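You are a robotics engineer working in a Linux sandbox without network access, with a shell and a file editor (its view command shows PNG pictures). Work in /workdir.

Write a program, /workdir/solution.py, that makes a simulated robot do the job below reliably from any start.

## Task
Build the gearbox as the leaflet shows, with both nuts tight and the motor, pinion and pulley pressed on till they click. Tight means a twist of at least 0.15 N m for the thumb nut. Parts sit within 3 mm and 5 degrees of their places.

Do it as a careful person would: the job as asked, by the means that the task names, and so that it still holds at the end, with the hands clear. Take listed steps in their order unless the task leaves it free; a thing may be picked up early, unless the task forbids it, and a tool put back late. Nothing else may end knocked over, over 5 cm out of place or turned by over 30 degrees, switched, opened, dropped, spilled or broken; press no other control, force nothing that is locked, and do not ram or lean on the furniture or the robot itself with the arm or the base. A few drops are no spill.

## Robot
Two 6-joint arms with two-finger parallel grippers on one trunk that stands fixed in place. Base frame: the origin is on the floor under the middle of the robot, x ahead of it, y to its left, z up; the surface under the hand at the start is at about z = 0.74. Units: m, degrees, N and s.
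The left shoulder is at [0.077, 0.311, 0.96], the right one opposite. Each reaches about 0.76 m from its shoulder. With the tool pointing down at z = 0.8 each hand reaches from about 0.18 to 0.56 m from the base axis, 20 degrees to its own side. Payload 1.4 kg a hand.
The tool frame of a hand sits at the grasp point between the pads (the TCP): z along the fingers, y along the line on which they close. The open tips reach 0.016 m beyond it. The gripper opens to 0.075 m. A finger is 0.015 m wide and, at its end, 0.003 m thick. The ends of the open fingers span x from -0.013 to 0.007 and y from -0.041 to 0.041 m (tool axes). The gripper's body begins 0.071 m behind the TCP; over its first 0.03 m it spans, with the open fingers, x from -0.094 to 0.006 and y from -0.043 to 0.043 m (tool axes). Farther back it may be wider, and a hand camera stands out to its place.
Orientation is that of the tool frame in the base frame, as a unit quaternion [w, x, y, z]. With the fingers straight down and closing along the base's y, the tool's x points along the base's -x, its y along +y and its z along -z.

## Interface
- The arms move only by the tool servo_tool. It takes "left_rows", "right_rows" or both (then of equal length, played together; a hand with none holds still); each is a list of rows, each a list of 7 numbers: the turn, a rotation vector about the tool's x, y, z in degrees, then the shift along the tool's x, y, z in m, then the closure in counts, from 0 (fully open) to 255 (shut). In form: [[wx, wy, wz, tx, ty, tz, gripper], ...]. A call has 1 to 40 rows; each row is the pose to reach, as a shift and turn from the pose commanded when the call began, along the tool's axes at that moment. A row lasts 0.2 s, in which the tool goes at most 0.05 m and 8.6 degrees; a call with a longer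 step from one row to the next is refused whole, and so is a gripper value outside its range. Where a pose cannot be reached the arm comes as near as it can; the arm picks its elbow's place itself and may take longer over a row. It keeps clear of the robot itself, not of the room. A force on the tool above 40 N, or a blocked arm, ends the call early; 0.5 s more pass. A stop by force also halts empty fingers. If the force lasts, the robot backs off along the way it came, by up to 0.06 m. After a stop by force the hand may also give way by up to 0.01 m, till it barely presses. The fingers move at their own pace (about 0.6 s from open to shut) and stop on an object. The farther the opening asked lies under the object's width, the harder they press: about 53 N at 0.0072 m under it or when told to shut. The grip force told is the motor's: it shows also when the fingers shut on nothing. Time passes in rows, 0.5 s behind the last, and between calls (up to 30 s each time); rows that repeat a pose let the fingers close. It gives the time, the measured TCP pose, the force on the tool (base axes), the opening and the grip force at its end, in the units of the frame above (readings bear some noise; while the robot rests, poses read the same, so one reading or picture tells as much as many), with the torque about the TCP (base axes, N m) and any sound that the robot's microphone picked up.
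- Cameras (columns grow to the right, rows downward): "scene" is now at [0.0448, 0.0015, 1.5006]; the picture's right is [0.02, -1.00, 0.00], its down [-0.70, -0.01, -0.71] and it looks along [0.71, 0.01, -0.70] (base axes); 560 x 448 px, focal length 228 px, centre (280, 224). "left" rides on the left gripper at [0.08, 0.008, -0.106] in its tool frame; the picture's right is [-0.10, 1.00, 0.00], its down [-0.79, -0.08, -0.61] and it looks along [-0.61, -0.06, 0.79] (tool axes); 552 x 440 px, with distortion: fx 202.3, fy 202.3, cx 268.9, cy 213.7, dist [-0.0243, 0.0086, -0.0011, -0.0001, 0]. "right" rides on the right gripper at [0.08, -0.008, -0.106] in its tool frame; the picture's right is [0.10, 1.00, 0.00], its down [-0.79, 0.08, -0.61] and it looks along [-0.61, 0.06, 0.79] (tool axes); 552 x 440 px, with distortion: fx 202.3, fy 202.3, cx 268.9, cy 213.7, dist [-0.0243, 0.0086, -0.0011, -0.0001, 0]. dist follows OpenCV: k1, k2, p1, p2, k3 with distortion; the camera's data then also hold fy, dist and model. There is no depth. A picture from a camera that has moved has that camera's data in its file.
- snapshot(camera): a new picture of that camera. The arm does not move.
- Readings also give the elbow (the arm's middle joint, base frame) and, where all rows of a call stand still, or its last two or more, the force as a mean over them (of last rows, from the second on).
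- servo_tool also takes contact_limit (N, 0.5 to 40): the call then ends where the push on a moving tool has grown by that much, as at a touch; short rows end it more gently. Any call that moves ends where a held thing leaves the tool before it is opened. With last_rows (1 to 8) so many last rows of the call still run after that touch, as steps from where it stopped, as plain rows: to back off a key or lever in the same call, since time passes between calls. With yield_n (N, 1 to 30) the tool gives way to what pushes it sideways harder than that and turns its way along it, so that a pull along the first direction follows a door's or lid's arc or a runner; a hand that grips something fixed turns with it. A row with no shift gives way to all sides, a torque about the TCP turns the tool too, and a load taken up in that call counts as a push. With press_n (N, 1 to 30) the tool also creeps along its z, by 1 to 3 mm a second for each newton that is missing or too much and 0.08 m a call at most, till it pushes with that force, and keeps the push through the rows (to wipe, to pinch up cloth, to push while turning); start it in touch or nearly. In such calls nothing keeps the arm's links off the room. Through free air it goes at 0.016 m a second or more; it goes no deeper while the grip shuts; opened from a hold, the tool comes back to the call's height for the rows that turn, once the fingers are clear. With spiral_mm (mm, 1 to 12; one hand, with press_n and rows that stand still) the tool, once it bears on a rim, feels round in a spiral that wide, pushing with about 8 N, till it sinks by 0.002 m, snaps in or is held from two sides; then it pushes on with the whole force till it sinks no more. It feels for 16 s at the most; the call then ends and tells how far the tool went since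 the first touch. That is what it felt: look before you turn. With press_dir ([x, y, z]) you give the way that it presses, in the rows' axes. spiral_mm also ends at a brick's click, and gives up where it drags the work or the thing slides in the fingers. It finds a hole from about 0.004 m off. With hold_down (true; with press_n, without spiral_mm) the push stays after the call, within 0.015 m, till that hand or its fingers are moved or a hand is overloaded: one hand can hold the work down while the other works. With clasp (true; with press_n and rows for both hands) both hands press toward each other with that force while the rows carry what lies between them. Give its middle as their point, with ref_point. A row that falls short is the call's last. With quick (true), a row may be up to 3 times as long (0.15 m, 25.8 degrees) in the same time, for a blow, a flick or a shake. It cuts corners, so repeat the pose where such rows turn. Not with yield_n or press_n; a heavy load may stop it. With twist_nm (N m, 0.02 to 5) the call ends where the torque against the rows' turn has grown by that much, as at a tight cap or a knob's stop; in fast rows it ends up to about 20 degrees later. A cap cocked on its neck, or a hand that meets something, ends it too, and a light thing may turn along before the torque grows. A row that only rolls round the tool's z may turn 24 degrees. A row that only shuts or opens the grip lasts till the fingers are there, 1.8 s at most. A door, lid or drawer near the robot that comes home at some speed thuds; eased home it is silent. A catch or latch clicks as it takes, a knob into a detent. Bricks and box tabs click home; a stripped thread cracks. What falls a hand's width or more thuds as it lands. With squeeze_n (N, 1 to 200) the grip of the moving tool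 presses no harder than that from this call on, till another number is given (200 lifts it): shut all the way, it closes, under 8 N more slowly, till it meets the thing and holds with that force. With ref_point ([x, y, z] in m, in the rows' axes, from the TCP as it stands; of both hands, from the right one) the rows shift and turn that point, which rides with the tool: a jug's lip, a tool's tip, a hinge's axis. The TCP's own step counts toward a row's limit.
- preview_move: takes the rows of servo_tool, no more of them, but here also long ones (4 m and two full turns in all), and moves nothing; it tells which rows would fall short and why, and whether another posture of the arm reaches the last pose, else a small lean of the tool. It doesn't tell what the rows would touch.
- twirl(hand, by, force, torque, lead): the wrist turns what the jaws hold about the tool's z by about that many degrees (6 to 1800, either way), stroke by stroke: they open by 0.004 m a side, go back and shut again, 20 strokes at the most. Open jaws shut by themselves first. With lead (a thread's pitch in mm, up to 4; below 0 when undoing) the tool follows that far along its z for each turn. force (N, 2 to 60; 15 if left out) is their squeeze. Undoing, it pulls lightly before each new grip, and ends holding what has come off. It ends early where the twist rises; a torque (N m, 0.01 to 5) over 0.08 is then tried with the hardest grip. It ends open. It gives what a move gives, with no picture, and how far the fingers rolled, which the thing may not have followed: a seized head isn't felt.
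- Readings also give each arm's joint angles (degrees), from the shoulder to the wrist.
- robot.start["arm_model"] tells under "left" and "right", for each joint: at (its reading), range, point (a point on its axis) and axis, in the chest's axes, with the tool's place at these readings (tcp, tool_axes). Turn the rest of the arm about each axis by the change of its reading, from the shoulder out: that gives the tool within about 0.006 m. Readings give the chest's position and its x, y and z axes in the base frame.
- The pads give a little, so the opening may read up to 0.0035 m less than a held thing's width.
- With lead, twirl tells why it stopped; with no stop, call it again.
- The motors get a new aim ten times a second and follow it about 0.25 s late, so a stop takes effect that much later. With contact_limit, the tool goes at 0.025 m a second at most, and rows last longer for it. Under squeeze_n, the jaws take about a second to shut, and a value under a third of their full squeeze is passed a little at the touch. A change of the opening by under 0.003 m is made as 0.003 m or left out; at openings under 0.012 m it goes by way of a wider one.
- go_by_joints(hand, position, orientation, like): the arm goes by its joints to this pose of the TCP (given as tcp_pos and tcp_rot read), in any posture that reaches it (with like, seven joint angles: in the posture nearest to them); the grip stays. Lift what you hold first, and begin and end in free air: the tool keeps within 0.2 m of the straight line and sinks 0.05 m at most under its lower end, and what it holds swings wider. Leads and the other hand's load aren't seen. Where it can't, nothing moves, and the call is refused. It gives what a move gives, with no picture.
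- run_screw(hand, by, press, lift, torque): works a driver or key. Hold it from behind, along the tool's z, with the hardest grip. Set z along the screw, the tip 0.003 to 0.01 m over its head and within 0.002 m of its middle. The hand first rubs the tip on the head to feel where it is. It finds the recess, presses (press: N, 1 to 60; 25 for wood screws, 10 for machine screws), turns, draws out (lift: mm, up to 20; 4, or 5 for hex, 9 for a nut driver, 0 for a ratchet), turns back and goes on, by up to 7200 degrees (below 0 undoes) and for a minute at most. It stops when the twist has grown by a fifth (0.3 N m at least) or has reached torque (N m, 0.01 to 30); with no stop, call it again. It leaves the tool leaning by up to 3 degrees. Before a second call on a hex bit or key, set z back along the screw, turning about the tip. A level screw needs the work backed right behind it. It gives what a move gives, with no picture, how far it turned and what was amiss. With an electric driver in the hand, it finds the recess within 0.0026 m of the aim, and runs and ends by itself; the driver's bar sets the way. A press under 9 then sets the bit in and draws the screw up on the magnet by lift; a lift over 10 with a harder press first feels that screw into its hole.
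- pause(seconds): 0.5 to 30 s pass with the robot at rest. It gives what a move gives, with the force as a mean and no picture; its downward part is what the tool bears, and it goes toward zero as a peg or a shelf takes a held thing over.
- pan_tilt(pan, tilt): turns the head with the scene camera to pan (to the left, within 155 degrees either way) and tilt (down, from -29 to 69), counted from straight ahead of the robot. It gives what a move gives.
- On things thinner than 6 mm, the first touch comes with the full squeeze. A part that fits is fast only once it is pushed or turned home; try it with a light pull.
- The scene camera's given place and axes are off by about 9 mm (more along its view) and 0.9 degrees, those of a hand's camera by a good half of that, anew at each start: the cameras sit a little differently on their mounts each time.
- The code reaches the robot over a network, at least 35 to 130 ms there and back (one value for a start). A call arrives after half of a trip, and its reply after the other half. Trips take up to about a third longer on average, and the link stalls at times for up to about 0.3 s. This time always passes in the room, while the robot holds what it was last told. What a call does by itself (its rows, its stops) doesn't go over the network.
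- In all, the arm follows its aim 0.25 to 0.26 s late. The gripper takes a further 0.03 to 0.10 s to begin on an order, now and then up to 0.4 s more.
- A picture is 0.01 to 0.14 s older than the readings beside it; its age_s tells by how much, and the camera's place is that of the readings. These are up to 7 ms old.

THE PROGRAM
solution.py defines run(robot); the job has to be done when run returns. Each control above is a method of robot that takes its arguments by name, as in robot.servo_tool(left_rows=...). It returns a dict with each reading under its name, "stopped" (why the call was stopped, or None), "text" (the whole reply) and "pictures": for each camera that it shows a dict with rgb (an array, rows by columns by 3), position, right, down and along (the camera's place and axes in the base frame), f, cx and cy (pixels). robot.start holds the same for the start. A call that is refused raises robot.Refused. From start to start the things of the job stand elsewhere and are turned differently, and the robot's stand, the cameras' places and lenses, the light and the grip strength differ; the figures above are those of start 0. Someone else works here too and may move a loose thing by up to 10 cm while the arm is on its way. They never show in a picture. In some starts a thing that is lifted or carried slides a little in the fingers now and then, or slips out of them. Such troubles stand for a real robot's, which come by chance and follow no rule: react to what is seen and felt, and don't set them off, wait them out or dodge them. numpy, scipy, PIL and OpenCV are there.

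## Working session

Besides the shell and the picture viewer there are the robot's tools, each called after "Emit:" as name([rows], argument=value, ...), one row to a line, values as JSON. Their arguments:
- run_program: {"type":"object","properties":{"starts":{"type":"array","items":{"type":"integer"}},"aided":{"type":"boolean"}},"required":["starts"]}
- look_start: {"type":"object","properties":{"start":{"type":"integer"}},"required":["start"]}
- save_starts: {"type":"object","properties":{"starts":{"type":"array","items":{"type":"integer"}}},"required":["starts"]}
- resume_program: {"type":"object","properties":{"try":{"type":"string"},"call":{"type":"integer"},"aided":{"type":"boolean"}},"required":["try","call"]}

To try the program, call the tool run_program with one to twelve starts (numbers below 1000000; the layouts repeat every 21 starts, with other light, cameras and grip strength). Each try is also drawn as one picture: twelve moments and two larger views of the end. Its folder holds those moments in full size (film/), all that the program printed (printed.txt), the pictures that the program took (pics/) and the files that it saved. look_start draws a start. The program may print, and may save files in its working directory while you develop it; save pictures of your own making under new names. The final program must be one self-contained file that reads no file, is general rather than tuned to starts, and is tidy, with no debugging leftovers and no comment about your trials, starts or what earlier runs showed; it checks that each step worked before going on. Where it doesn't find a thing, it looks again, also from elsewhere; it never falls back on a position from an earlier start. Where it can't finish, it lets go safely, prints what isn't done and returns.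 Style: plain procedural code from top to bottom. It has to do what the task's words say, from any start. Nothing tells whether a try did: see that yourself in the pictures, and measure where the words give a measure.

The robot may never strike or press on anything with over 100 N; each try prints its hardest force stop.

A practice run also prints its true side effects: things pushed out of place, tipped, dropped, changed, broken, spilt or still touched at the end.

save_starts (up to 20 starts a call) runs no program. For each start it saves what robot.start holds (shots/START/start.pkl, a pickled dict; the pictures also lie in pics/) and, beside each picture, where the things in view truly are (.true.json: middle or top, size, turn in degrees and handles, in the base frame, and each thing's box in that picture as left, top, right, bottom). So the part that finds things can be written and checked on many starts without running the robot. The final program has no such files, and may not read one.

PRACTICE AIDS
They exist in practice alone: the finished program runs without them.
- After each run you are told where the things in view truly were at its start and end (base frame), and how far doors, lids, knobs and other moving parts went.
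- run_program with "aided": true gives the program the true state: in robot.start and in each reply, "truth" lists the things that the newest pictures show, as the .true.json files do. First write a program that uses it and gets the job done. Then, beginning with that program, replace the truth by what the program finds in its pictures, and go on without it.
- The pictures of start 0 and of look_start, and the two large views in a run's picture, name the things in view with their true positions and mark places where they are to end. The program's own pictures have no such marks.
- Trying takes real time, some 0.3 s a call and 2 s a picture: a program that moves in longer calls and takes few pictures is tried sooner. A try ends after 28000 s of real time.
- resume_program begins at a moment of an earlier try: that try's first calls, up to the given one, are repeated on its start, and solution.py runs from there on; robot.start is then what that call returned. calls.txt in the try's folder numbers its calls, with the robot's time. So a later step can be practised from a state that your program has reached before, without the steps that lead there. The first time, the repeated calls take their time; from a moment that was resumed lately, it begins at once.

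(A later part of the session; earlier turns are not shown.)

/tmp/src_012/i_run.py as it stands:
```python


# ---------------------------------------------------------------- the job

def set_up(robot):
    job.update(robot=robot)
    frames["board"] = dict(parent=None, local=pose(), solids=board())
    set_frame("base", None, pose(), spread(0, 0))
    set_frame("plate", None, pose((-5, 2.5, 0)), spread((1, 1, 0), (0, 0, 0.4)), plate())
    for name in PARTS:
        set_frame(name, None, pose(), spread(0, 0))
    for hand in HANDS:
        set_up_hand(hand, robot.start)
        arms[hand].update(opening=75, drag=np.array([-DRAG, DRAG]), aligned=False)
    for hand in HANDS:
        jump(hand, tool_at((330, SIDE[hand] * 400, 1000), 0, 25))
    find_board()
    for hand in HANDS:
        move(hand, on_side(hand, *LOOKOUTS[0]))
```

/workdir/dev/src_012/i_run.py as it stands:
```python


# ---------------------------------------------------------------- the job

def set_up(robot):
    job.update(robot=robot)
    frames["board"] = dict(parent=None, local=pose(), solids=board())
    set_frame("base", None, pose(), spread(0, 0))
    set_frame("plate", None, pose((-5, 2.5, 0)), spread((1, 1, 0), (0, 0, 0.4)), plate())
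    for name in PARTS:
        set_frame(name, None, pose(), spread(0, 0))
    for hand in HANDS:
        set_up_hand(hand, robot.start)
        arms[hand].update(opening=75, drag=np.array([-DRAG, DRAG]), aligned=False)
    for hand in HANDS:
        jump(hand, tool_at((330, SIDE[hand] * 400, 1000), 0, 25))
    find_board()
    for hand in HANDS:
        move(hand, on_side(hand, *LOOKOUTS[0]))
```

```bash
cd /workdir; cat src/d_motion.py src/e_search.py
```

```text
# ---------------------------------------------------------------- moving

class Failure(Exception):
    """A step that did not work out."""


job = dict(clicked=False)
DRAG = np.radians([0.3, 0.8, 0.7, 0.5, 0.35, 0.25])
FASTEST = np.radians([7, 7, 8, 12, 12, 12])
STIFFNESS = np.array([80, 80, 80, 10, 10, 10])


def call(name, **arguments):
    try:
        reply = getattr(job["robot"], name)(**arguments)
    except job["robot"].Refused as refusal:
        raise Failure(f"{name} was refused ({refusal})") from refusal
    for hand in HANDS:
        read_arm(hand, reply)
    job["reply"] = reply
    job["clicked"] |= "snap" in str(reply.get("heard"))
    return reply


def take_picture(camera):
    return job["robot"].snapshot(camera=camera)["pictures"][camera]


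def tool_at(place, heading, tilt, lean=0):
    """A tool pose: fingers down, tilted towards the heading and leant round it."""
    rotation = Rotation.from_euler("ZXY", (heading, lean, 180 - tilt), degrees=True)
    return pose(place, rotation.as_matrix())


def lifted(place, height):
    return pose(UP * height) @ place


def drawn_back(tool, distance):
    """Like lifted, but in the plane of the pads."""
    return pose(distance * unit(UP - tool[2, 1] * tool[:3, 1])) @ tool


def angles_for(hand, goal, near=None):
    """The joint readings at which the tool truly stands at a bench pose, and the miss."""
    near = arms[hand]["angles"] if near is None else near
    errors = joint_errors(hand)
    angles, miss = backward(hand, where(None, "base") @ goal, near + errors)
    return angles - errors, miss


def jump(hand, goal):
    """Goes by the joints to a pose in the base frame; the aim is known exactly after it."""
    arm = arms[hand]
    angles = backward(hand, goal, arm["angles"])[0]
    call("go_by_joints", hand=hand, position=(goal[:3, 3] / 1000).tolist(),
         orientation=np.roll(Rotation.from_matrix(goal[:3, :3]).as_quat(), 1).tolist(),
         like=np.degrees(np.insert(angles, 2, 0)).tolist())
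    arm.update(aim=angles, adrift=False)


def between(start, end, share):
    rotation = turn(share * turn_vector(end @ inverse(start))) @ start[:3, :3]
    return pose(start[:3, 3] + share * (end[:3, 3] - start[:3, 3]), rotation)


def row_count(start, end, step, degrees):
    return max(np.linalg.norm(end[:3, 3] - start[:3, 3]) / step,
               np.degrees(np.linalg.norm(turn_vector(end @ inverse(start)))) / degrees)


def play(hand, aims, **options):
    """Sends joint aims as rows. Returns whether they all ran."""
    arm, stride = arms[hand], 3 if options.get("quick") else 1
    poses = [forward(hand, arm["aim"])[0]]
    for aim in aims:
        start, end = poses[-1], forward(hand, aim)[0]
        count = int(row_count(start, end, 48, 8.3) / stride) + 1
        poses += [between(start, end, (i + 1) / count) for i in range(count)]
    closure = float(np.clip(255 * (1 - arm["opening"] / 75), 0, 255))
    for first in range(0, len(poses) - 1, 40):
        steps = [inverse(poses[first]) @ place for place in poses[first + 1:first + 41]]
        rows = [[*np.degrees(turn_vector(s)).tolist(), *(s[:3, 3] / 1000).tolist(), closure]
                for s in steps]
        reply = call("servo_tool", **{hand + "_rows": rows}, **options)
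        ran = not reply["stopped"] and "out of reach" not in reply["text"]
        arm.update(aim=aims[-1] if ran else arm["angles"], adrift=arm["adrift"] or not ran)
        for name in load_of(hand):
            if arm["gap"] < 0.6 * arm["held gap"] or "left the tool" in str(reply["stopped"]):
                lose(name)
                raise Failure(f"the {name} has slipped out")
        if not ran:
            return False
    return True


def led(hand, path, gain=6):
    """Aims that lead a joint path by the friction's dead band, in each joint's direction."""
    arm, aims = arms[hand], []
    lead = arm["aim"] - arm["angles"]
    for before, angles in zip([arm["angles"]] + path, path):
        lead = np.clip(lead + gain * (angles - before), *arm["drag"])
        aims.append(angles + lead)
    return aims


def learn_drag(hand, before, planned):
    """Joints that have just moved show where their dead band ends."""
    arm = arms[hand]
    lead, moved = arm["aim"] - arm["angles"], arm["angles"] - before
    for side, sign in enumerate((-1, 1)):
        edge = arm["drag"][side]
        slid = (sign * moved > np.radians(0.15)) & (np.abs(planned - edge) < 0.1 * DRAG)
        edge += 0.4 * np.clip(lead - edge, -DRAG, DRAG) * (slid | (sign * (lead - edge) > 0))
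    middle, half = arm["drag"].mean(0), np.diff(arm["drag"], axis=0)[0] / 2
    half = np.clip(half, 0.6 * DRAG, 1.8 * DRAG)
    arm["drag"] = np.array([middle - half, middle + half])


def strain(hand, angles, point, newtons):
    """The lead that makes the soft joints press down at a bench point.

    A hard push is slanted along the fingers, which spares the weak wrist."""
    base = where(None, "base")
    tool, twists = forward(hand, angles + joint_errors(hand))
    for slant in np.linspace(0, 0.36, 7):
        force = newtons / 1000 * (slant * unit(tool[:3, 2] * (1, 1, 0)) - base[:3, 2])
        lead = np.r_[force, np.cross(carried(base, point), force)] @ twists / STIFFNESS
        if np.abs(lead[3:]).max() < np.radians(8.5):
            break
    return lead


def joint_path(hand, waypoints, step):
    """Joint readings along straight stretches through bench poses, easing in and out."""
    path, start = [arms[hand]["angles"]] * 4, where(hand)
    for goal in waypoints:
        count = int(row_count(start, goal, step, step / 4.5)) + 1
        for number in range(count):
            angles = angles_for(hand, between(start, goal, (number + 1) / count), path[-1])[0]
            pieces = int(np.abs((angles - path[-1]) / FASTEST).max()) + 1
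            path += list(np.linspace(path[-1], angles, pieces + 1)[1:])
        start = goal
    low, high = arms[hand]["limits"].T
    path = np.clip(path + path[-1:] * 4, low + 0.04, high - 0.04)
    return [np.average(path[i:i + 5], 0, (1, 2, 3, 2, 1)) for i in range(len(path) - 4)]


def move(hand, *waypoints, step=30):
    """Moves through free air."""
    arm = arms[hand]
    path = joint_path(hand, waypoints, step)
    aims = led(hand, path)
    before = ([arm["angles"]] + path)[max(0, len(path) - 4)]
    if not play(hand, aims):
        raise Failure(f"the {hand} arm was stopped ({job['reply']['stopped']})")
    if not arm["adrift"]:
        learn_drag(hand, before, aims[-1] - path[-1])


def set_opening(hand, opening, **options):
    arms[hand]["opening"] = opening
    play(hand, [arms[hand]["aim"]] * 2, **options)


# ---------------------------------------------------------------- finding things

def find_board():
    """Places the robot on the bench by the green board in the head camera's picture."""
    for pan, tilt in ((0, 50), (30, 50), (-30, 50), (0, 65), (0, 30)):
        call("pan_tilt", pan=pan, tilt=tilt)
        picture = take_picture("scene")
        view, eye = make_view("scene", picture), camera_pose(picture)
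        set_up_camera("scene", "base", eye, 1.8)
        green = cv2.morphologyEx(view["green"].astype(np.uint8), cv2.MORPH_OPEN, np.ones((3, 3)))
        count, labels, stats, _ = cv2.connectedComponentsWithStats(green)
        for label in sorted(range(1, count), key=lambda i: -stats[i, cv2.CC_STAT_AREA])[:4]:
            sight = rays(view, eye, np.argwhere(labels == label)[:, ::-1] * 1.0)
            spots = eye[:3, 3] + sight * ((765 - eye[2, 3]) / np.minimum(sight[:, 2:], -0.05))
            middle, sides, angle = cv2.minAreaRect(spots[:, :2].astype(np.float32))
            if abs(max(sides) - 600) > 70 or abs(min(sides) - 290) > 50:
                continue
            heading = (angle + (90 if sides[0] > sides[1] else 0) + 90) % 180 - 90
            bench = pose((*middle, 765)) @ yawed(heading)
            set_frame("base", None, inverse(bench), spread((15, 15, 6), (0.2, 0.2, 1.5)))
            fit(view)
            if agreement([view], "board")[0] > 0.4:
                return
    raise Failure("the board is not to be seen")


def explain(view):
    """Notes how far the known things let the eye see, and how well they account for each pixel."""
    solids, size, tint = scenery(ARM_FRAMES) + view["hands"], view["green"].shape, view["tint"]
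    pixels = np.argwhere(np.ones((size[0] // 2, size[1] // 2)))[:, ::-1] * 2.0 + 0.5
    depth, hit, _ = cast(view["eye"][:3, 3], rays(view, view["eye"], pixels), solids, 0.5)
    view["depth"], hit = (a.reshape(size[0] // 2, -1).repeat(2, 0).repeat(2, 1) for a in (depth, hit))
    stuffs = np.array([shape["stuff"] for _, _, shape in solids] + ["room"])
    view["open"] = ~np.isin(stuffs, ("room", "finger", "hand", "lens"))[hit]
    shaded = view["green"] & (likeness(tint, "teal", 1) < 0.3)
    view["explained"] = np.maximum(likeness(tint, "board", 1), shaded * np.clip(2 + 2 * tint[..., 2], 0, 1))
    for stuff in set(stuffs) & set(COLOURS) - {"board"}:
        own = cv2.dilate((stuffs == stuff)[hit].astype(np.uint8), np.ones((5, 5))) > 0
        fits = likeness(tint[own], stuff, 0) + likeness(tint[own], stuff, 1)
        view["explained"][own] = np.maximum(view["explained"][own], np.minimum(2 * fits, 1))
    view["gains"] = {}


def gain_map(view, stuff, top):
    """How much better a stuff accounts for each pixel than the known things do."""
    if (stuff, top) not in view["gains"]:
        alike = np.minimum(1.5 * likeness(view["tint"], stuff, top), 1)
        view["gains"][stuff, top] = (alike - view["explained"]) / (alike + view["explained"] + 0.2)
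    return view["gains"][stuff, top]


def skin(name, rest, sight):
    """Evenly spread points on the side of a part that is in sight, the stuff and face at each,
    and the area that they cover."""
    right = unit(np.cross(sight, UP))
    plane = np.array([right, np.cross(sight, right)])
    outline = carried(rest, corners_of(name)) @ plane.T
    rows, sides = 21 if name == "bridge" else 11, np.ptp(outline, axis=0)
    marks = (np.argwhere(np.ones((rows, rows))) + 0.5) / rows
    origin = -2000 * sight
    directions = unit((outline.min(0) + marks * sides) @ plane - origin)
    depth, hit, normal = cast(origin, directions, [(name, rest, shape) for shape in SHAPES[name]], -0.7)
    met = np.flatnonzero(hit >= 0)
    faces = [(SHAPES[name][hit[i]]["stuff"], int(normal[i, 2] > 0.7)) for i in met]
    return origin + directions[met] * depth[met, None], faces, sides.prod() * len(met) / rows ** 2


def pixels_of(view, points):
    """The rows and columns at which bench points fall, and whether they would show there."""
    pixels = project(view, view["eye"], points)
    shown = in_picture(view, pixels, 2)
    column, row = np.moveaxis(np.where(shown[..., None], pixels + 0.5, 0).astype(int), -1, 0)
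    shown &= view["depth"][row, column] > np.linalg.norm(points - view["eye"][:3, 3], axis=-1) - 12
    return row, column, shown & view["open"][row, column]


def scores(views, name, rest, spots):
    """How much better the pictures are explained by the part resting at each spot."""
    gain, shows = np.zeros((2, len(spots)))
    for view in views:
        sights = spots - view["eye"][:3, 3]
        near = np.minimum(220 / np.linalg.norm(sights, axis=1), 2) ** 2
        kinds, kind = np.unique((unit(sights) * 3).round(), axis=0, return_inverse=True)
        for own in (kind == number for number in range(len(kinds))):
            sight = unit(sights[own].mean(0) + 1e-6)
            local, faces, area = skin(name, rest, sight)
            size = area / skin(name, pose(), sight)[2] if tipping_of(rest) > 1 else 1
            row, column, shown = pixels_of(view, spots[own, None] + local)
            better = [gain_map(view, *face)[row[:, i], column[:, i]] for i, face in enumerate(faces)]
            gain[own] += near[own] * size * (np.transpose(better) * shown).mean(1)
            shows[own] += near[own] * shown.mean(1)
    return gain / (shows + 0.2)


def grid(middle, half_x, half_y, step):
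    x, y = np.mgrid[-half_x:half_x + 0.1:step, -half_y:half_y + 0.1:step]
    return np.c_[x.ravel(), y.ravel(), 0 * x.ravel()] + middle


def ground(name):
    """Places for a part on the board and on top of what is known to stand on it."""
    sky = 1e5 * UP
    directions = unit(grid((0, 0, 0), 144, 298, 4) - sky)
    spots = sky + directions * cast(sky, directions, obstacles())[0][:, None]
    if name == "bridge":
        heights = spots[:, 2].reshape(73, -1)
        spots[:, 2] = cv2.dilate(heights * (heights < 11), np.ones((7, 51))).ravel()
    return spots


def search(views, name, spots, rest, yaws):
    """The score and the pose of the likeliest place for a part that rests in a given way."""
    corners = carried(rest, corners_of(name))
    hints = np.zeros(len(spots))
    for view in views:
        best = np.max([gain_map(view, shape["stuff"], top) for shape in SHAPES[name] for top in (0, 1)], 0)
        row, column, shown = pixels_of(view, spots + UP * (corners[:, 2].max() - 3))
        hints += shown * cv2.dilate(np.maximum(cv2.blur(best, (3, 3)), 0), np.ones((5, 5)))[row, column]
    spots = spots[np.argsort(-hints)[:np.clip((hints > 0.1).sum(), 1, 2500 if name == "bridge" else 600)]]
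    step = 4
    while step >= 1:
        table = np.array([scores(views, name, yawed(yaw) @ rest, spots) for yaw in yaws])
        i, j = np.unravel_index(table.argmax(), table.shape)
        found = table[i, j], pose(spots[j]) @ yawed(yaws[i]) @ rest
        step /= 2
        spots = grid(spots[j], 2 * step, 2 * step, step)
        if len(yaws) > 1:
            yaws = yaws[i] + (yaws[1] - yaws[0]) / 2 * np.arange(-1, 2)
    return found


def seek(views, name, spots, rests):
    """Scores and poses of the likeliest places for a part, one for each way to rest, the best first."""
    part, found = PARTS[name], []
    for view in views:
        explain(view)
    for degrees in rests:
        yaws = np.arange(0, 360, 20) if degrees % 180 else [0]
        if degrees == 0:
            yaws = {"bridge": np.arange(-84, 85, 6), "motor": np.arange(-90, 90, 30)}.get(name, yaws)
        rest = resting(name, turn((np.radians(degrees), 0, 0)))
        found.append(search(views, name, spots, rest, yaws))
        if degrees == 90 and name not in EITHER_WAY:
            about_face = heading_of(found[-1][1] @ inverse(rest)) + np.array([160, 180, 200])
            found.append(search(views, name, spots, rest, about_face))
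    if part["tried"]:
        heights = np.arange(part["entry"] - part["seat"] + 1)[:, None]
        score, place = search(views, name, seat_of(name)[:3, 3] + heights * UP, yawed(90 * (name == "motor")), [0])
        found.append((1.2 * score, place))
    note('   seek', name, [('%.2f' % s, int(tipping_of(p)), middle_of(name, p).round().tolist()) for s, p in found])
    return sorted(found, key=lambda pair: -pair[0])


def put_in_mind(name, place):
    """Enters a part that was found into the filter."""
    if tipping_of(place) > 1:
        sigmas = spread((2.5, 2.5, 1), (3, 3, 10))
    elif name == "bridge":
        sigmas = spread((2.5, 2.5, 1.5), (1.5 * PARTS[name]["tried"], 0, 2))
    else:
        sigmas = spread((2.5, 2.5, 1.5 * (place[2, 3] > 1)), (0, 0, 15 * (name == "motor")))
    set_frame(name, None, place, sigmas, SHAPES[name])


def try_place(views, name, place):
    """Fits a part's edges in earlier pictures, beginning at a guess. Returns the share that shows."""
    put_in_mind(name, place)
    views = [dict(view, frame="earlier camera") for view in views]
    for view in views:
        set_frame("earlier camera", None, view["eye"], spread(0.3, 0.1))
        fit(view, earlier=True)
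    return agreement(views, name)[0]
```

```bash
cd /workdir; cat src/f_plan.py src/g_skills.py
```

```text
# ---------------------------------------------------------------- planning

TIP = np.array([6.7, 0, 16])
PAD = np.array([1.2, 0, 11])


def hand_solids(hand, tool, opening):
    solids = [(hand, tool, shape) for shape in frames[hand]["solids"]]
    for side in (-1, 1):
        place = tool @ pose((0, side * opening / 2, 0))
        solids += [(hand, place, shape) for shape in frames[hand, side]["solids"]]
    return solids


def part_solids(name, place):
    return [(name, place, shape) for shape in SHAPES[name]]


def solids_at(hand, tool):
    """The hand and what it holds, with the tool at a pose."""
    solids = hand_solids(hand, tool, max(arms[hand]["gap"], arms[hand]["opening"]))
    for name in load_of(hand):
        solids += part_solids(name, tool @ frames[name]["local"])
    return solids


def gap_between(place, shape, other_place, other):
    points = carried(inverse(other_place) @ place, shape["ribs"])
    return (points @ other["planes"][:, :3].T + other["planes"][:, 3]).max(1).min()


def clearance(moving, still, enough=10.0):
    """The least distance between two sets of solids, up to what is enough."""
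    middles = np.array([carried(place, shape["middle"]) for _, place, shape in still])
    radii = np.array([shape["radius"] for _, _, shape in still])
    for _, place, shape in moving:
        apart = (carried(inverse(place), middles) @ shape["planes"][:, :3].T
                 + shape["planes"][:, 3]).max(1) - radii
        for i in np.flatnonzero(apart < enough):
            enough = min(enough, gap_between(place, shape, *still[i][1:]),
                         gap_between(*still[i][1:], place, shape))
    return enough


def clear_of(moving, still, distance):
    return clearance(moving, still, distance) >= distance


def above_board(solids):
    return [solid for solid in solids if solid[2]["stuff"] not in ("board", "label")]


def posture(hand, tool):
    return angles_for(hand, tool, np.radians([0, 30, 80, 35, 90, 0]))


def ease(hand, tool):
    """How many degrees the arm stays from its joints' ends and from full stretch at a pose."""
    angles, miss = posture(hand, tool)
    low, high = arms[hand]["limits"].T
    margins = np.degrees(np.minimum(angles - low, high - angles))
    return -90 if miss > 0.5 else min(margins[2] - 20, 4 * (margins.min() - 6))


def tool_with(point, place, heading, tilt, lean=0):
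    """The tool's pose that has one of its points at a place."""
    return tool_at(place, heading, tilt, lean) @ pose(-point)


def grip_pose(name, heading, tilt, lean=0):
    """The tool's pose on an upright part, with the fingertips just short of its axis."""
    return tool_with(TIP, carried(yawed(heading), (-1.5, 0, PARTS[name]["low"])), heading, tilt, lean)


def worth(hand, tool, opening, around):
    """How good a gripping pose is by its room and its reach."""
    reach = min(ease(hand, tool), ease(hand, lifted(tool, 40)))
    if reach <= 5:
        return -np.inf
    room = clearance(hand_solids(hand, tool, opening), around, 5)
    twist = abs(heading_of(tool) + SIDE[hand] * 25)
    return room + min(room, 2) + 3 * min(room, 0) + min(reach, 52) / 8 + min(reach, 35) / 10 - twist / 40


def sweep_of(hand, name, tilt):
    """The headings from which and to which a hand can turn a nut."""
    headings = [heading for heading in range(-90, 91, 5)
                if ease(hand, seat_of(name) @ grip_pose(name, heading, tilt)) > 25]
    return max(headings, default=0), min(headings, default=0)


def best_of(plans, least):
    value, plan = max(plans, key=lambda pair: pair[0])
    note('   plan value %.1f' % value)
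    return plan if value > least else None


def plan_bridge_grip():
    """The bar is taken across its width, with the hand leaning as far as reach and room need."""
    plans, around = [], above_board(obstacles("bridge"))
    for hand in HANDS:
        for lean in (0, 7, 14, 20):
            grip = grip_pose("bridge", -90 * SIDE[hand], 45, lean * SIDE[hand])
            floor = 1.5 + 16 * np.sin(np.radians(lean)) - where("bridge")[2, 3]
            grip = lifted(grip, max(0, floor - PARTS["bridge"]["low"]))
            tool = standing("bridge") @ grip
            reach, room = ease(hand, tool), clearance(hand_solids(hand, tool, 32), around, 2)
            value = min(reach, 35) - lean / 10 + 5 * room if reach > 0 else -np.inf
            plans.append((value, dict(hand=hand, grip=grip, set_down=grip, put=-90 * SIDE[hand],
                                      opening=32, above=40)))
    return best_of(plans, -20)


def plan_grip(name):
    """The hand, its grip on an upright part, and its heading at the seat.

    The motor is taken by its flats, which squares it up between the pads."""
    if name == "bridge":
        return plan_bridge_grip()
    part, here, around, plans = PARTS[name], standing(name), above_board(obstacles(name)), []
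    for hand in HANDS:
        fetches = puts = SIDE[hand] * np.arange(-100, 61, 10)
        if name == "motor":
            fetches, puts = (0, 180), (-90, 90)
        for tilt in (26, 31, 36, 42, 48):
            at_start, fetch = max((worth(hand, here @ grip_pose(name, heading, tilt), part["width"] + 16, around),
                                   heading) for heading in fetches)
            at_seat, put = max((worth(hand, seat_of(name) @ grip_pose(name, heading, tilt), part["width"] + 5, around),
                                heading) for heading in puts)
            value = at_start + at_seat - tilt / (3 if part.get("pressed") else 5)
            if name in NUTS:
                value -= np.diff(sweep_of(hand, name, tilt))[0] / 15
            plans.append((value, dict(hand=hand, grip=grip_pose(name, fetch, tilt), put=put, tilt=tilt,
                                      set_down=grip_pose(name, put, tilt), opening=part["width"] + 16,
                                      above=height_of(name) - part["low"] + 15)))
    return best_of(plans, -12)


def plan_rescue(name):
    """A grip on a part that lies badly, from which the wrist can turn it as far upright as may be."""
    place, around, plans = where(name), above_board(obstacles()), []
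    corners, tipped = carried(place, corners_of(name)), tipping_of(place)
    gripped = min(SHAPES[name], key=lambda shape: abs(2 * shape["half"][1] - PARTS[name]["width"]))
    pad = carried(place, gripped["middle"])
    pad[2] = max(pad[2], corners[:, 2].min() + 9)
    bearing, lying = np.degrees(np.arctan2(place[1, 2], place[0, 2])), 20 < tipped < 160
    either_way = name in EITHER_WAY or not lying
    for away in range(0, 360, 90 if 45 < tipped < 135 else 15):
        closing = yawed(bearing + away)[:3, 1]
        extent = (carried(place, gripped["corners"]) - pad) @ closing
        askew, top_ahead = lying * abs(np.sin(np.radians(away))), abs(away - 180) > 90
        if askew > 0.9:
            extent = (corners - pad) @ closing
        opening = min(np.ptp(extent) + 15, 75)
        for tilt in (52, 42, 30, 15, 0, -20, -35):
            turns = (55 - tilt) * (top_ahead or either_way), (42 + tilt) * (not top_ahead or either_way)
            gain = min(max(turns), tipped) * (1 - askew) - 30 * askew
            tool = tool_with(PAD, pad + closing * (extent.max() + extent.min()) / 2, bearing + away, tilt)
            for hand in HANDS:
                value = worth(hand, tool, opening, around) + gain / 10 - abs(tilt - 25) / 40
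                plans.append((value, dict(hand=hand, grip=inverse(standing(name)) @ tool, opening=opening,
                                          above=np.ptp(corners[:, 2]) + 15)))
    return best_of(plans, -20)


def ways_to_put(hand, name):
    """Tool poses in which a held part touches the ground, those that leave it most upright first."""
    tool, local, choices = where(hand), frames[name]["local"], []
    for degrees in range(-111, 112, 3):
        rotation = (yawed(-heading_of(tool)) @ tool)[:3, :3] @ turn((0, np.radians(degrees), 0))
        tipped = tipping_of(rotation @ local[:3, :3])
        tipped = min(tipped, 180 - tipped) if name in EITHER_WAY else tipped
        place = resting(name, rotation @ local[:3, :3]) @ inverse(local)
        stays = tipped < steady_angle(name) or min(abs(tipped - rest) for rest in RESTS[name]) < 5
        if (stays or name.endswith("gear")) and clear_of(hand_solids(hand, place, 20), obstacles()[:1], 1.2):
            choices.append((max(tipped, 4) + abs(degrees) / 50, place))
    return [place for _, place in sorted(choices, key=lambda pair: pair[0])]


def plan_put_down(hand, name):
    """A tool pose that sets a held part down on a free spot before its seat.

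    A part that cannot be stood up yet is laid with its top to the robot, for the next grip."""
    local, around = frames[name]["local"], above_board(obstacles())
    spots = [spot for spot in grid((0, 0, 0), 100, 240, 40) if spot[0] < -50 or abs(spot[1]) > 130]
    for place in ways_to_put(hand, name):
        choices = []
        for heading in SIDE[hand] * np.arange(-150, 91, 15):
            for spot in spots:
                tool = pose(spot) @ yawed(heading) @ place
                away = np.hypot(3 * (spot[0] + 100), spot[1] - 0.7 * PARTS[name]["y"])
                choices.append((away / 50 + 5 * (tool @ local)[0, 2] + abs(heading) / 90, tool))
        for _, tool in sorted(choices, key=lambda pair: pair[0])[:250]:
            if (ease(hand, tool) > 25 and ease(hand, lifted(tool, 50)) > 15
                    and clear_of(part_solids(name, tool @ local), around, 25)
                    and clear_of(hand_solids(hand, tool, 60), around, 8)):
                return tool
    raise Failure(f"there is no room to put the {name} down")


def eye_at(hand, eye, heading, tilt):
    return tool_with(frames[hand + " camera"]["local"][:3, 3], eye, heading, tilt)


def plan_peek(target, bearing):
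    """A hand and a pose from which its camera sees a point from near by."""
    around = obstacles()
    for rise in (70, 90, 115):
        eye = target + carried(yawed(bearing), (-rise, 0, rise))
        for hand in sorted(HANDS, key=lambda hand: -SIDE[hand] * eye[1]):
            for tilt in (30, 42):
                tool = eye_at(hand, eye, bearing, tilt)
                if ease(hand, tool) > 15 and clear_of(hand_solids(hand, tool, 75), around, 18):
                    return hand, tool
    return None


def plan_watch(hand, name):
    """A pose from which a hand's camera will see the other hand bring a part onto its pin."""
    part, worker, side = PARTS[name], OTHER[hand], -SIDE[hand]
    entry = lifted(seat_of(name), part["entry"] - part["seat"])
    target = carried(entry, (0, SIDE[hand] * PILLAR if name == "bridge" else 0, 0))
    around, working, choices = obstacles(), [], []
    for place in (seat_of(name), lifted(entry, 25)):
        working += hand_solids(worker, place @ arms[worker]["set_down"], part["width"] + 10)
        working += part_solids(name, place)
    for bearing in range(10, 91, 10):
        apart = abs(side * bearing - arms[worker]["put"])
        for distance in (150, 180, 210, 250):
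            for rise in (40, 70, 100):
                for aside in (-45, -32, -18, 0, 20):
                    cost = distance / 30 + abs(min(apart, 110) - 70) / 12 + rise / 40 + abs(aside + 25) / 40
                    choices.append((cost, bearing, distance, rise, aside))
    for _, bearing, distance, rise, aside in sorted(choices):
        eye = target + carried(yawed(side * bearing), (-distance, 0, rise))
        tool = eye_at(hand, eye, side * (bearing + aside), 42)
        solids = hand_solids(hand, tool, 75)
        sight = unit(target + [(0, 0, 0), (0, 0, 15), (12, 0, 5), (-12, 0, 5), (0, 12, 5), (0, -12, 5)] - eye)
        if (np.isinf(cast(eye, sight, solids)[0]).all() and clear_of(solids, working, 28)
                and clear_of(solids, around, 18) and ease(hand, tool) > 5):
            return tool
    return None


# ---------------------------------------------------------------- looking and travelling

def look(hand):
    """Takes a picture with a hand's camera and corrects the filter by it.

    A picture that does not fit, as when the arm still sways, is taken again under more doubt."""
    for degrees in (0.02, 0.02, 0.5, 1):
        view, memory = make_view(hand, take_picture(hand)), remembered()
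        doubt(hand, np.repeat([0, np.radians(degrees)], 6))
        before, slopes = relative(hand, None)
        expected = slopes @ belief["covariance"] @ slopes.T + np.diag(spread(0.3, 0.05) ** 2)
        fit(view, None if arms[hand]["aligned"] and degrees < 1 else coarse_step(view))
        change = difference(where(hand), before)
        view["sound"] = (agreement([view], "board", "plate")[0] > 0.45
                         and change @ np.linalg.solve(expected, change) < 4.5 ** 2)
        if view["sound"]:
            arms[hand]["aligned"] = True
            break
        note('   look failed', hand, degrees, agreement([view], "board", "plate"), change[:3], np.sqrt(change @ np.linalg.solve(expected, change)))
        recall(memory)
        call("pause", seconds=0.5)
    view["eye"] = where(view["frame"])
    view["hands"] = [(name, place, dict(shape, stuff=shape["stuff"].replace("finger", "hand")))
                     for name, place, shape in scenery() if name in ARM_FRAMES]
    note_misses(hand, view)
    return view


def sound_looks(*hands):
    return [view for view in map(look, hands) if view["sound"]]


def confirm(name, sigmas, *hands):
    """Looks whether a part is where it is thought to be, or off by about the sigmas.

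    Gives 1 if the pictures bear out its place, -1 if they speak against it, else 0."""
    views = sound_looks(*hands)
    if not views:
        raise Failure("the pictures do not match the bench")
    share, count = agreement(views, name)
    if count < 10:
        return 0
    if share < 0.7:
        memory = remembered()
        nudge(likeliest_step(views, name, sigmas))
        doubt(name, sigmas / 4)
        for view in views:
            fit(view)
        note('   refit', hands, name, '%.2f' % share, count, np.round(agreement(views, name), 2), frames[name]["local"][:3, 3] - memory[0][name]["local"][:3, 3])
        if agreement(views, name)[0] > max(0.55, share + 0.2):
            return 1
        recall(memory)
    return 1 if share > 0.42 else -1


def on_side(hand, x, y, z, heading, tilt):
    """A tool pose that is given for the left hand and mirrored for the right."""
    return tool_at((x, SIDE[hand] * y, z), SIDE[hand] * heading, tilt)


def crossing(hand, start, goal):
    """Poses from one to another: on a straight line if the joints allow it, else by the joints."""
    shares = np.linspace(0, 1, int(row_count(start, goal, 29, 6.5)) + 2)
    line = [between(start, goal, share) for share in shares]
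    if all(ease(hand, tool) > -10 for tool in line):
        return line
    first, last = (posture(hand, tool)[0] + joint_errors(hand) for tool in (start, goal))
    return [where("base") @ forward(hand, first + share * (last - first))[0] for share in shares]


def route(hand, goal):
    """Waypoints up, across as low as is safe, and down to a pose."""
    start, other = where(hand), solids_at(OTHER[hand], where(OTHER[hand]))
    around = obstacles() + other
    for extra in range(0, 100, 12):
        height = max(start[2, 3], goal[2, 3] + 8) + extra
        rise, fall = lifted(start, height - start[2, 3]), lifted(goal, height - goal[2, 3])
        across = crossing(hand, rise, fall)
        if (all(clear_of(solids_at(hand, tool), around, 14) for tool in across)
                and all(clear_of(solids_at(hand, between(fall, goal, share)), other, 14)
                        for share in (0.5, 1))):
            return rise, *across, fall, goal
    return None


def regain_aim(hand):
    """After a stop the arm's aim is unknown; a short move by the joints sets it anew."""
    if arms[hand]["adrift"]:
        play(hand, led(hand, joint_path(hand, [lifted(where(hand), 12)], 10)))
        with suppress(Failure):
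            jump(hand, lifted(forward(hand, arms[hand]["angles"])[0], 15))


def travel(hand, goal, make_way=True):
    """Goes to a pose; the other hand, if it is empty, gets out of the way."""
    regain_aim(hand)
    waypoints = route(hand, goal)
    if waypoints is None and make_way and not load_of(OTHER[hand]):
        park(OTHER[hand])
        waypoints = route(hand, goal)
    if waypoints is None:
        raise Failure(f"the way of the {hand} hand is blocked")
    move(hand, *waypoints)


def park(hand):
    travel(hand, on_side(hand, -170, 330, 140, -25, 25), False)


def settle(hand, goal, above, across, upright, tries):
    """Comes down to a pose again and again, each time aiming off by the last miss.

    Friction repeats itself only when every joint arrives from the same side."""
    arm, point = arms[hand], frames[load_of(hand)[0]]["local"] if load_of(hand) else pose(TIP)
    angles = angles_for(hand, goal)[0]
    rise = angles_for(hand, above)[0] - angles
    away = rise + 2.2 * DRAG * np.sign(rise)
    edge = np.where(rise > 0, *arm["drag"])
    lead = arm["aim"] - arm["angles"]
    aim = angles + np.where(np.abs(lead - edge) < 0.6 * DRAG, lead, edge)
    for attempt in range(tries):
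        miss = difference(goal @ point, where(hand) @ point)
        note('   settle', miss[:3], np.degrees(miss[3:]))
        if np.hypot(*miss[:2]) < across and abs(miss[2]) < upright and np.linalg.norm(miss[3:]) < 0.04:
            return
        if not play(hand, [aim + share * away for share in (1, 1, 0.5, 0.2, 0)]):
            raise Failure(f"the {hand} arm was stopped ({job['reply']['stopped']})")
        aim = aim + (angles - arm["angles"]) * (1 if attempt < 1 else 0.7)


def lower(hand, depth):
    """Goes on down from a settled pose, with the joints' lead unchanged."""
    arm, start = arms[hand], where(hand)
    depths = np.linspace(0, depth, int(abs(depth) / 2) + 2)[1:]
    play(hand, [arm["aim"] + angles_for(hand, lifted(start, -d))[0] - arm["angles"] for d in depths])


# Poses from which the board is searched: x, y, z, heading and tilt.
LOOKOUTS = [(-130, 190, 130, -10, 22), (25, 170, 125, 25, 30), (-20, 170, 130, -55, 28),
            (-130, 90, 130, 15, 15), (60, 110, 125, -75, 35), (-60, 130, 150, 50, 20)]

# Large parts are sought first, so that a small one is not taken for a piece of a large one.
SEARCH_ORDER = ("bridge", "red gear", "blue gear", "yellow gear", "pulley", "white gear",
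                "first nut", "first sleeve", "second nut", "second sleeve", "motor", "pinion",
                "long spacer", "short spacer")


def inspect(name, earlier_views=()):
    """Looks from near by and from several sides at a part, to see just where and how it rests."""
    middle, views = middle_of(name, where(name)), []
    for bearing in (-70, 70, 0, -35, 35):
        target = middle - (0, bearing * (name == "bridge"), 0)
        peek = plan_peek(target, bearing) if len(views) < 3 else None
        if peek:
            arms[peek[0]]["opening"] = 75
            travel(*peek)
            views += sound_looks(peek[0])
    views += earlier_views
    if not views:
        return
    lose(name)
    spots, memory = ground(name), remembered()
    found = seek(views, name, spots[np.hypot(*(spots - middle).T[:2]) < 45], RESTS[name])
    choices = [(0.45, memory)]
    for score, place in found:
        turns = range(0, 180, 30) if name == "motor" and tipping_of(place) < 1 else [0]
        for degrees in turns if score > found[0][0] - 0.15 else ():
            share = try_place(views[:4], name, place @ yawed(degrees))
            note('   try', name, '%.2f %.2f' % (score, share), 'tip %.0f yaw %.0f' % (tipping_of(where(name)), heading_of(where(name))), middle_of(name, where(name)), truth(name))
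            choices.append((score + 0.6 * share, remembered()))
            recall(memory)
    recall(max(choices, key=lambda pair: pair[0])[1])
    note('inspect', name, len(views), known(name), middle_of(name, where(name)), 'tip %.0f yaw %.0f' % (tipping_of(where(name)), heading_of(where(name))), truth(name))


def survey(undisturbed=False):
    """Seeks the parts whose places are not known, from more places as long as one is missing."""
    views = []
    for number, lookout in enumerate(LOOKOUTS):
        for hand in HANDS:
            arms[hand]["opening"] = 75
            travel(hand, on_side(hand, *lookout))
            views += sound_looks(hand)
        for name in [name for name in SEARCH_ORDER if number and not known(name)]:
            score, place = seek(views, name, ground(name), (0,) if undisturbed else RESTS[name])[0]
            if score > (0.27 if undisturbed and number < 3 and name != "motor" else 0.15):
                put_in_mind(name, place)
                if not undisturbed:
                    inspect(name, views[::-1])
        if all(map(known, PARTS)):
            return
```

```bash
cd /workdir; cat src/h_parts.py src/i_run.py
```

```text
# ---------------------------------------------------------------- handling parts

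MOVED = spread((6, 6, 0), 0)
SLID = spread((4, 0.3, 4), (0.5, 10, 0.5))


def take_hold(hand, name):
    """Tells the filter that the part now rides between the pads."""
    arms[hand]["held gap"], place = arms[hand]["gap"], where(name)
    if name == "bridge" or tipped_over(name):
        attach(name, hand)
        doubt(name, spread((1, 2, 1), 2))
        return
    frames[name].update(parent=None, local=place @ yawed(heading_of(where(hand)) - heading_of(place)))
    attach(name, hand)
    local = frames[name]["local"]
    doubt(name, spread((0.4, 2, 0.4), (2, 1, 2)))
    axis = unit(local[:3, 2] * (1, 0, 1))
    square = pose(local[:3, 3] * (1, 0, 1), turn(np.cross(local[:3, 2], axis)) @ local[:3, :3])
    constrain(name, hand, square, spread((np.inf, 0.15, np.inf), (0.4, np.inf, 0.4)))


def tool_over(hand, name, height):
    """The tool's pose that holds a part upright over its seat, with its foot at a height."""
    goal = lifted(seat_of(name), height - PARTS[name]["seat"])
    return goal @ yawed(0 if name == "bridge" else arms[hand]["put"]) @ inverse(frames[name]["local"])


def foot_height(name):
    """The height of the highest point of a part's underside."""
    corners = corners_of(name)
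    return carried(where(name, "plate"), corners[corners[:, 2] == 0])[:, 2].max()


def on_its_pin(name):
    return np.hypot(*offset_of(name)[:2]) < 3.5 and foot_height(name) < PARTS[name]["entry"] - 2.5


def seated(name):
    return on_its_pin(name) and foot_height(name) < PARTS[name]["seat"] + 1.8


def go_and_watch(hand):
    """Sends a hand to its watching pose, if it is not there and the way is free."""
    goal = arms[hand]["watch"]
    arms[hand]["opening"] = 75
    note('   watch', None if goal is None else (goal[:3, 3], heading_of(goal)))
    if goal is not None and row_count(where(hand), goal, 25, 10) > 1 and route(hand, goal):
        travel(hand, goal, False)
        look(hand)


def let_go(hand):
    arm = arms[hand]
    for name in load_of(hand):
        attach(name, None)
        doubt(name, spread((0.5, 0.5, 2), 1))
    set_opening(hand, arm["gap"] + 10)
    move(hand, drawn_back(where(hand), min(arm["above"] + 3, 35)), step=10)


def fetch(name, plan):
    """Takes hold of a part as planned, and returns the hand."""
    if plan is None:
        raise Failure(f"there is no way to take hold of the {name}")
    hand, grip, above, to_fit = plan["hand"], plan["grip"], plan["above"], "put" in plan
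    note('=====', name, hand, 'tilt %.0f' % (180 - tipping_of(grip)), heading_of(grip), plan.get("put"), to_fit)
    arm = arms[hand]
    arm.update(plan)
    travel(hand, drawn_back(standing(name) @ grip, above))
    if to_fit:
        arms[OTHER[hand]]["watch"] = plan_watch(OTHER[hand], name)
        go_and_watch(OTHER[hand])
    for heights in ((above - 7, 0), ()):
        if confirm(name, MOVED, hand) < (1 if heights else 0):
            lose(name)
            raise Failure(f"the {name} is not where it was")
        if heights:
            move(hand, *(drawn_back(standing(name) @ grip, height) for height in heights), step=10)
    goal = standing(name) @ grip
    settle(hand, goal, drawn_back(goal, 6), 2, 1.4, 5)
    if where(hand)[2, 3] > goal[2, 3] + 1.2:
        lower(hand, where(hand)[2, 3] - goal[2, 3])
    note('pick', where(name)[:3, 3], 'off', where(hand)[:3, 3] - (standing(name) @ grip)[:3, 3])
    set_opening(hand, 0, squeeze_n=200)
    note('gap', arm["gap"], job["reply"][hand + "_finger_force"])
    PARTS[name]["tried"], job["clicked"] = True, False
    too_wide = arm["gap"] - PARTS[name]["width"] + 1.5
    if to_fit and name == "motor" and too_wide > 1.5:
        let_go(hand)
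        if too_wide > 4:
            put_in_mind(name, standing(name) @ yawed(90))
        else:
            inspect(name)
        raise Failure("the motor was not caught by its flats")
    if arm["gap"] < 4 or (to_fit and abs(too_wide) > 3.5):
        lose(name)
        raise Failure(f"the fingers missed the {name}")
    take_hold(hand, name)
    return hand


def put_down(hand, name):
    """Sets a held part down on a free spot, turned as far upright as the wrist allows."""
    regain_aim(hand)
    move(hand, lifted(where(hand), 22), step=10)
    goal = plan_put_down(hand, name)
    note('put down', goal[:3, 3], heading_of(goal), 'tilt %.0f' % (180 - tipping_of(goal)), tipping_of(goal @ frames[name]["local"]))
    travel(hand, lifted(goal, 16))
    look(hand)
    settle(hand, lifted(goal, 3), lifted(goal, 9), 3, 1.5, 3)
    lower(hand, where(hand)[2, 3] - goal[2, 3] + 0.5)
    arms[hand]["above"] = 35
    let_go(hand)
    inspect(name)


def check_hold(hand, name):
    """Sees with both cameras where the part sits in the fingers."""
    doubt(name, SLID / 10)
    seen = confirm(name, SLID, hand, OTHER[hand])
    note_held(hand, name, seen)


def bear_down(hand, name, height, newtons):
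    """The aim that presses a part down when its foot is at a height."""
    angles = angles_for(hand, tool_over(hand, name, height))[0]
    return angles + arms[hand]["drag"].mean(0) + strain(hand, angles, seat_of(name)[:3, 3], newtons)


def wiggle(hand, name, radius, degrees):
    """Presses a part lightly on what it rests on and moves it round in small circles."""
    arm, tool, foot = arms[hand], where(hand), where(name)[:3, 3]
    middle = bear_down(hand, name, foot[2] - 1, 3.5)
    aims = []
    for angle in np.arange(12) * np.pi / 3:
        shifted = pose(foot + radius * np.array([np.cos(angle), np.sin(angle), 0]))
        moved = shifted @ yawed(degrees * np.sin(1.5 * angle)) @ pose(-foot) @ tool
        aims.append(middle + angles_for(hand, moved)[0] - arm["angles"])
    play(hand, aims + [middle])
    note_status('wiggle', hand, name)


def enter(hand, name):
    """Carries a part to its pin and threads it on."""
    entry = PARTS[name]["entry"]
    move(hand, lifted(where(hand), 22), step=10)
    if name == "bridge":
        confirm(name, SLID, hand)
    for _ in range(3):
        travel(hand, tool_over(hand, name, entry + 7))
        go_and_watch(OTHER[hand])
        check_hold(hand, name)
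        settle(hand, tool_over(hand, name, entry + 4), tool_over(hand, name, entry + 10), 0.9, 2, 3)
        lower(hand, where(name)[2, 3] - entry + 4)
        note_status('down', hand, name)
        for radius in (1.5, 2, 2.7):
            if on_its_pin(name):
                return
            if radius > 1.5:
                check_hold(hand, name)
            wiggle(hand, name, radius, radius / 2 * (name in ("motor", "bridge")))
        if on_its_pin(name):
            return
    raise Failure(f"the {name} does not go on")


def press(hand, name):
    """Presses a part harder and harder till it clicks. The arm keeps up the last forces only briefly."""
    height = PARTS[name]["seat"]
    for newtons in (9, 14, 19, 24, 31, 38):
        aims = [bear_down(hand, name, height, force) for force in (min(newtons, 22), newtons, newtons)]
        play(hand, aims if newtons > 25 else aims[1:], quick=newtons > 25)
        note_status('press %d' % newtons, hand, name)
        if job["clicked"]:
            return
        if np.linalg.norm(offset_of(name)) > 6 + newtons / 3:
            play(hand, [bear_down(hand, name, PARTS[name]["entry"] + 10, 0)])
            raise Failure(f"the {name} gives way sideways")


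def seat(hand, name):
    """Slides a part down its pin, and presses it home if it has to click."""
    part = PARTS[name]
    heights = np.linspace(where(name)[2, 3], part["seat"], int(abs(offset_of(name)[2]) / 4) + 2)[1:]
    path = [angles_for(hand, tool_over(hand, name, height))[0] for height in heights]
    play(hand, led(hand, path, 2) + [bear_down(hand, name, part["seat"], 3)])
    note_status('seat', hand, name)
    for degrees in (4, 8, 0):
        if part.get("pressed") and not job["clicked"] and offset_of(name)[2] < 4:
            press(hand, name)
        play(hand, [bear_down(hand, name, part["seat"], 0.8)] * 2)
        check_hold(hand, name)
        part["fast"] |= job["clicked"]
        if (part["fast"] if part.get("pressed") else seated(name)) or not degrees:
            return
        wiggle(hand, name, 1, degrees if name.endswith("gear") else 0.5)


def swing(hand, name, tool, heading, newtons=0, **options):
    """Turns a tool pose about a nut's axis to a heading, pressing down along the axis."""
    axis, path = seat_of(name)[:3, 3], [arms[hand]["angles"]]
    degrees = heading - heading_of(tool)
    for angle in np.linspace(0, degrees, int(abs(degrees) / 7.5) + 2)[1:]:
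        path.append(angles_for(hand, pose(axis) @ yawed(angle) @ pose(-axis) @ tool, path[-1])[0])
    forces = newtons * np.minimum(np.arange(len(path) - 1)[::-1] / 3, 1)
    aims = [aim + strain(hand, angles, axis, force)
            for aim, angles, force in zip(led(hand, path[1:]), path[1:], forces)]
    if not play(hand, aims, **options):
        raise Failure(f"the {hand} arm was stopped at the {name}")


def tighten(hand, name, start, end):
    """Turns a nut on in small steps under a hard grip. Returns whether the wrist felt it go tight."""
    set_opening(hand, 0, squeeze_n=50)
    arm, tool, axis = arms[hand], where(hand), seat_of(name)[:3, 3]
    lead, angles = arm["aim"] - arm["angles"], arm["angles"]
    for degrees in range(4, start - end + 1, 4):
        before, angles = angles, angles_for(hand, pose(axis) @ yawed(-degrees) @ pose(-axis) @ tool, angles)[0]
        lead = np.clip(lead + 6 * (angles - before), *arm["drag"])
        if not play(hand, [angles + lead]):
            raise Failure(f"the {hand} arm was stopped at the {name}")
        note_status('tighten %d head %.1f' % (degrees, heading_of(where(hand))), hand, name)
        if job["reply"][hand + "_moment"][2] > 0.42:
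            return True
    return False


def screw_on(hand, name):
    """Runs a nut down stroke by stroke under a light grip, which slips once it is down."""
    part, tilt = PARTS[name], arms[hand]["tilt"]
    park(OTHER[hand])
    start, end = sweep_of(hand, name, tilt)
    swing(hand, name, where(hand), start, 2.5, squeeze_n=14)
    swing(hand, name, where(hand), end, 3.5)
    confirm(name, SLID / 4, hand)
    note_status('first turn %d %d' % (start, end), hand, name)
    if not on_its_pin(name):
        raise Failure(f"the {name} has not caught the thread")
    height = where(name, "plate")[2, 3]
    set_frame(name, "plate", pose((0, part["y"], height)), spread((0.3, 0.3, 1), 0.5))
    for stroke in range(30):
        set_opening(hand, 42)
        if confirm(name, spread((0.5, 0.5, 2), 0), hand) < 0 and not stroke:
            lose(name)
            raise Failure(f"the {name} has come off")
        note('     open', stroke, offset_of(name), truth(name))
        down = offset_of(name)[2] < 0.3 or stroke * (start - end) > 8 * 360
        swing(hand, name, standing(name) @ grip_pose(name, end, tilt), start)
        if not down:
            set_opening(hand, 0, squeeze_n=14)
            swing(hand, name, where(hand), end, 3.5 if stroke < 3 else 0)
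            note_status('turned', hand, name)
        elif tighten(hand, name, start, end):
            part["fast"] = True
            return
        sunk = np.clip(offset_of(name)[2], 0, PITCH * (start - end) / 360)
        frames[name]["local"] = lifted(frames[name]["local"], -sunk)
        doubt(name, spread((0, 0, 0.3), 0))
    raise Failure(f"the {name} does not get tight")


# ---------------------------------------------------------------- the job

def set_up(robot):
    """Starts the filter, finds the board and the parts, and notes the pegs that they stand on."""
    job.update(robot=robot)
    frames["board"] = dict(parent=None, local=pose(), solids=board())
    for name in ("base", "earlier camera", *PARTS):
        set_frame(name, None, pose(), spread(0, 0))
    set_frame("plate", None, pose((-5, 2.5, 0)), spread((1, 1, 0), (0, 0, 0.4)), plate())
    for part in PARTS.values():
        part.update(tried=False, fast=False)
    for hand in HANDS:
        set_up_hand(hand, robot.start)
        arms[hand].update(opening=75, drag=np.array([-DRAG, DRAG]), aligned=False)
    for hand in HANDS:
        jump(hand, tool_at((330, SIDE[hand] * 400, 1000), 0, 25))
    find_board()
    for hand in HANDS:
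        move(hand, on_side(hand, *LOOKOUTS[0]))


def note_pegs():
    """The parts are served on pegs, which stay behind."""
    for name in PARTS:
        if known(name) and name not in ("bridge", "motor"):
            x, y, z = where(name)[:3, 3]
            frames["board"]["solids"].append(prism(circle(2.5, 8) + (x, y), z, min(z + 9, 14), "wood", ""))


def free_hands():
    """Leaves a held part on its pin, or else on a free spot."""
    for hand in HANDS:
        for name in load_of(hand):
            if not on_its_pin(name):
                put_down(hand, name)
        if arms[hand]["opening"] == 0:
            let_go(hand)


def done(name):
    needs_force = PARTS[name].get("pressed") or name in NUTS
    return known(name) and seated(name) and (PARTS[name]["fast"] or not needs_force)


def fit_part(name):
    """One go at a part, from whatever state it is in."""
    free_hands()
    if not known(name):
        survey()
    if not known(name):
        raise Failure(f"the {name} is not to be seen")
    if done(name):
        return
    plan = None if tipped_over(name) else plan_grip(name)
    if plan is None:
        put_down(fetch(name, plan_rescue(name)), name)
        return
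    hand = fetch(name, plan)
    if not on_its_pin(name):
        enter(hand, name)
    if name in NUTS:
        screw_on(hand, name)
    else:
        seat(hand, name)
    let_go(hand)
    seen = confirm(name, spread(2, 3), hand, OTHER[hand])
    note('LEFT', name, seen, offset_of(name), lean_of(name), 'fast', PARTS[name]["fast"], truth(name))
    if seen < 0 and not PARTS[name]["fast"]:
        inspect(name)


def build(name):
    """Fits a part, starting over where a step fails. Returns whether it is done."""
    for _ in range(12):
        try:
            fit_part(name)
            if done(name):
                return True
        except Failure as failure:
            print(f"At the {name}: {failure}.")
            note('FAILURE', failure)
    return False


def finish():
    """Lets go of what is held, if need be where it is, and takes the hands away."""
    try:
        free_hands()
    except Failure as failure:
        print(f"At the end: {failure}.")
    for hand in HANDS:
        try:
            if arms[hand]["opening"] == 0:
                let_go(hand)
            park(hand)
        except Failure as failure:
            print(f"At the end: {failure}.")


def run(robot):
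    try:
        set_up(robot)
    except Failure as failure:
        print(f"Nothing is built: {failure}.")
        return
    left_to_do = list(PARTS)
    try:
        survey(undisturbed=True)
        note_pegs()
        inspect("motor")
    except Failure as failure:
        print(f"At the survey: {failure}.")
    while left_to_do and build(left_to_do[0]):
        left_to_do.pop(0)
    finish()
    print("Not done: " + ", ".join(left_to_do) + "." if left_to_do else "The gearbox is built.")
```

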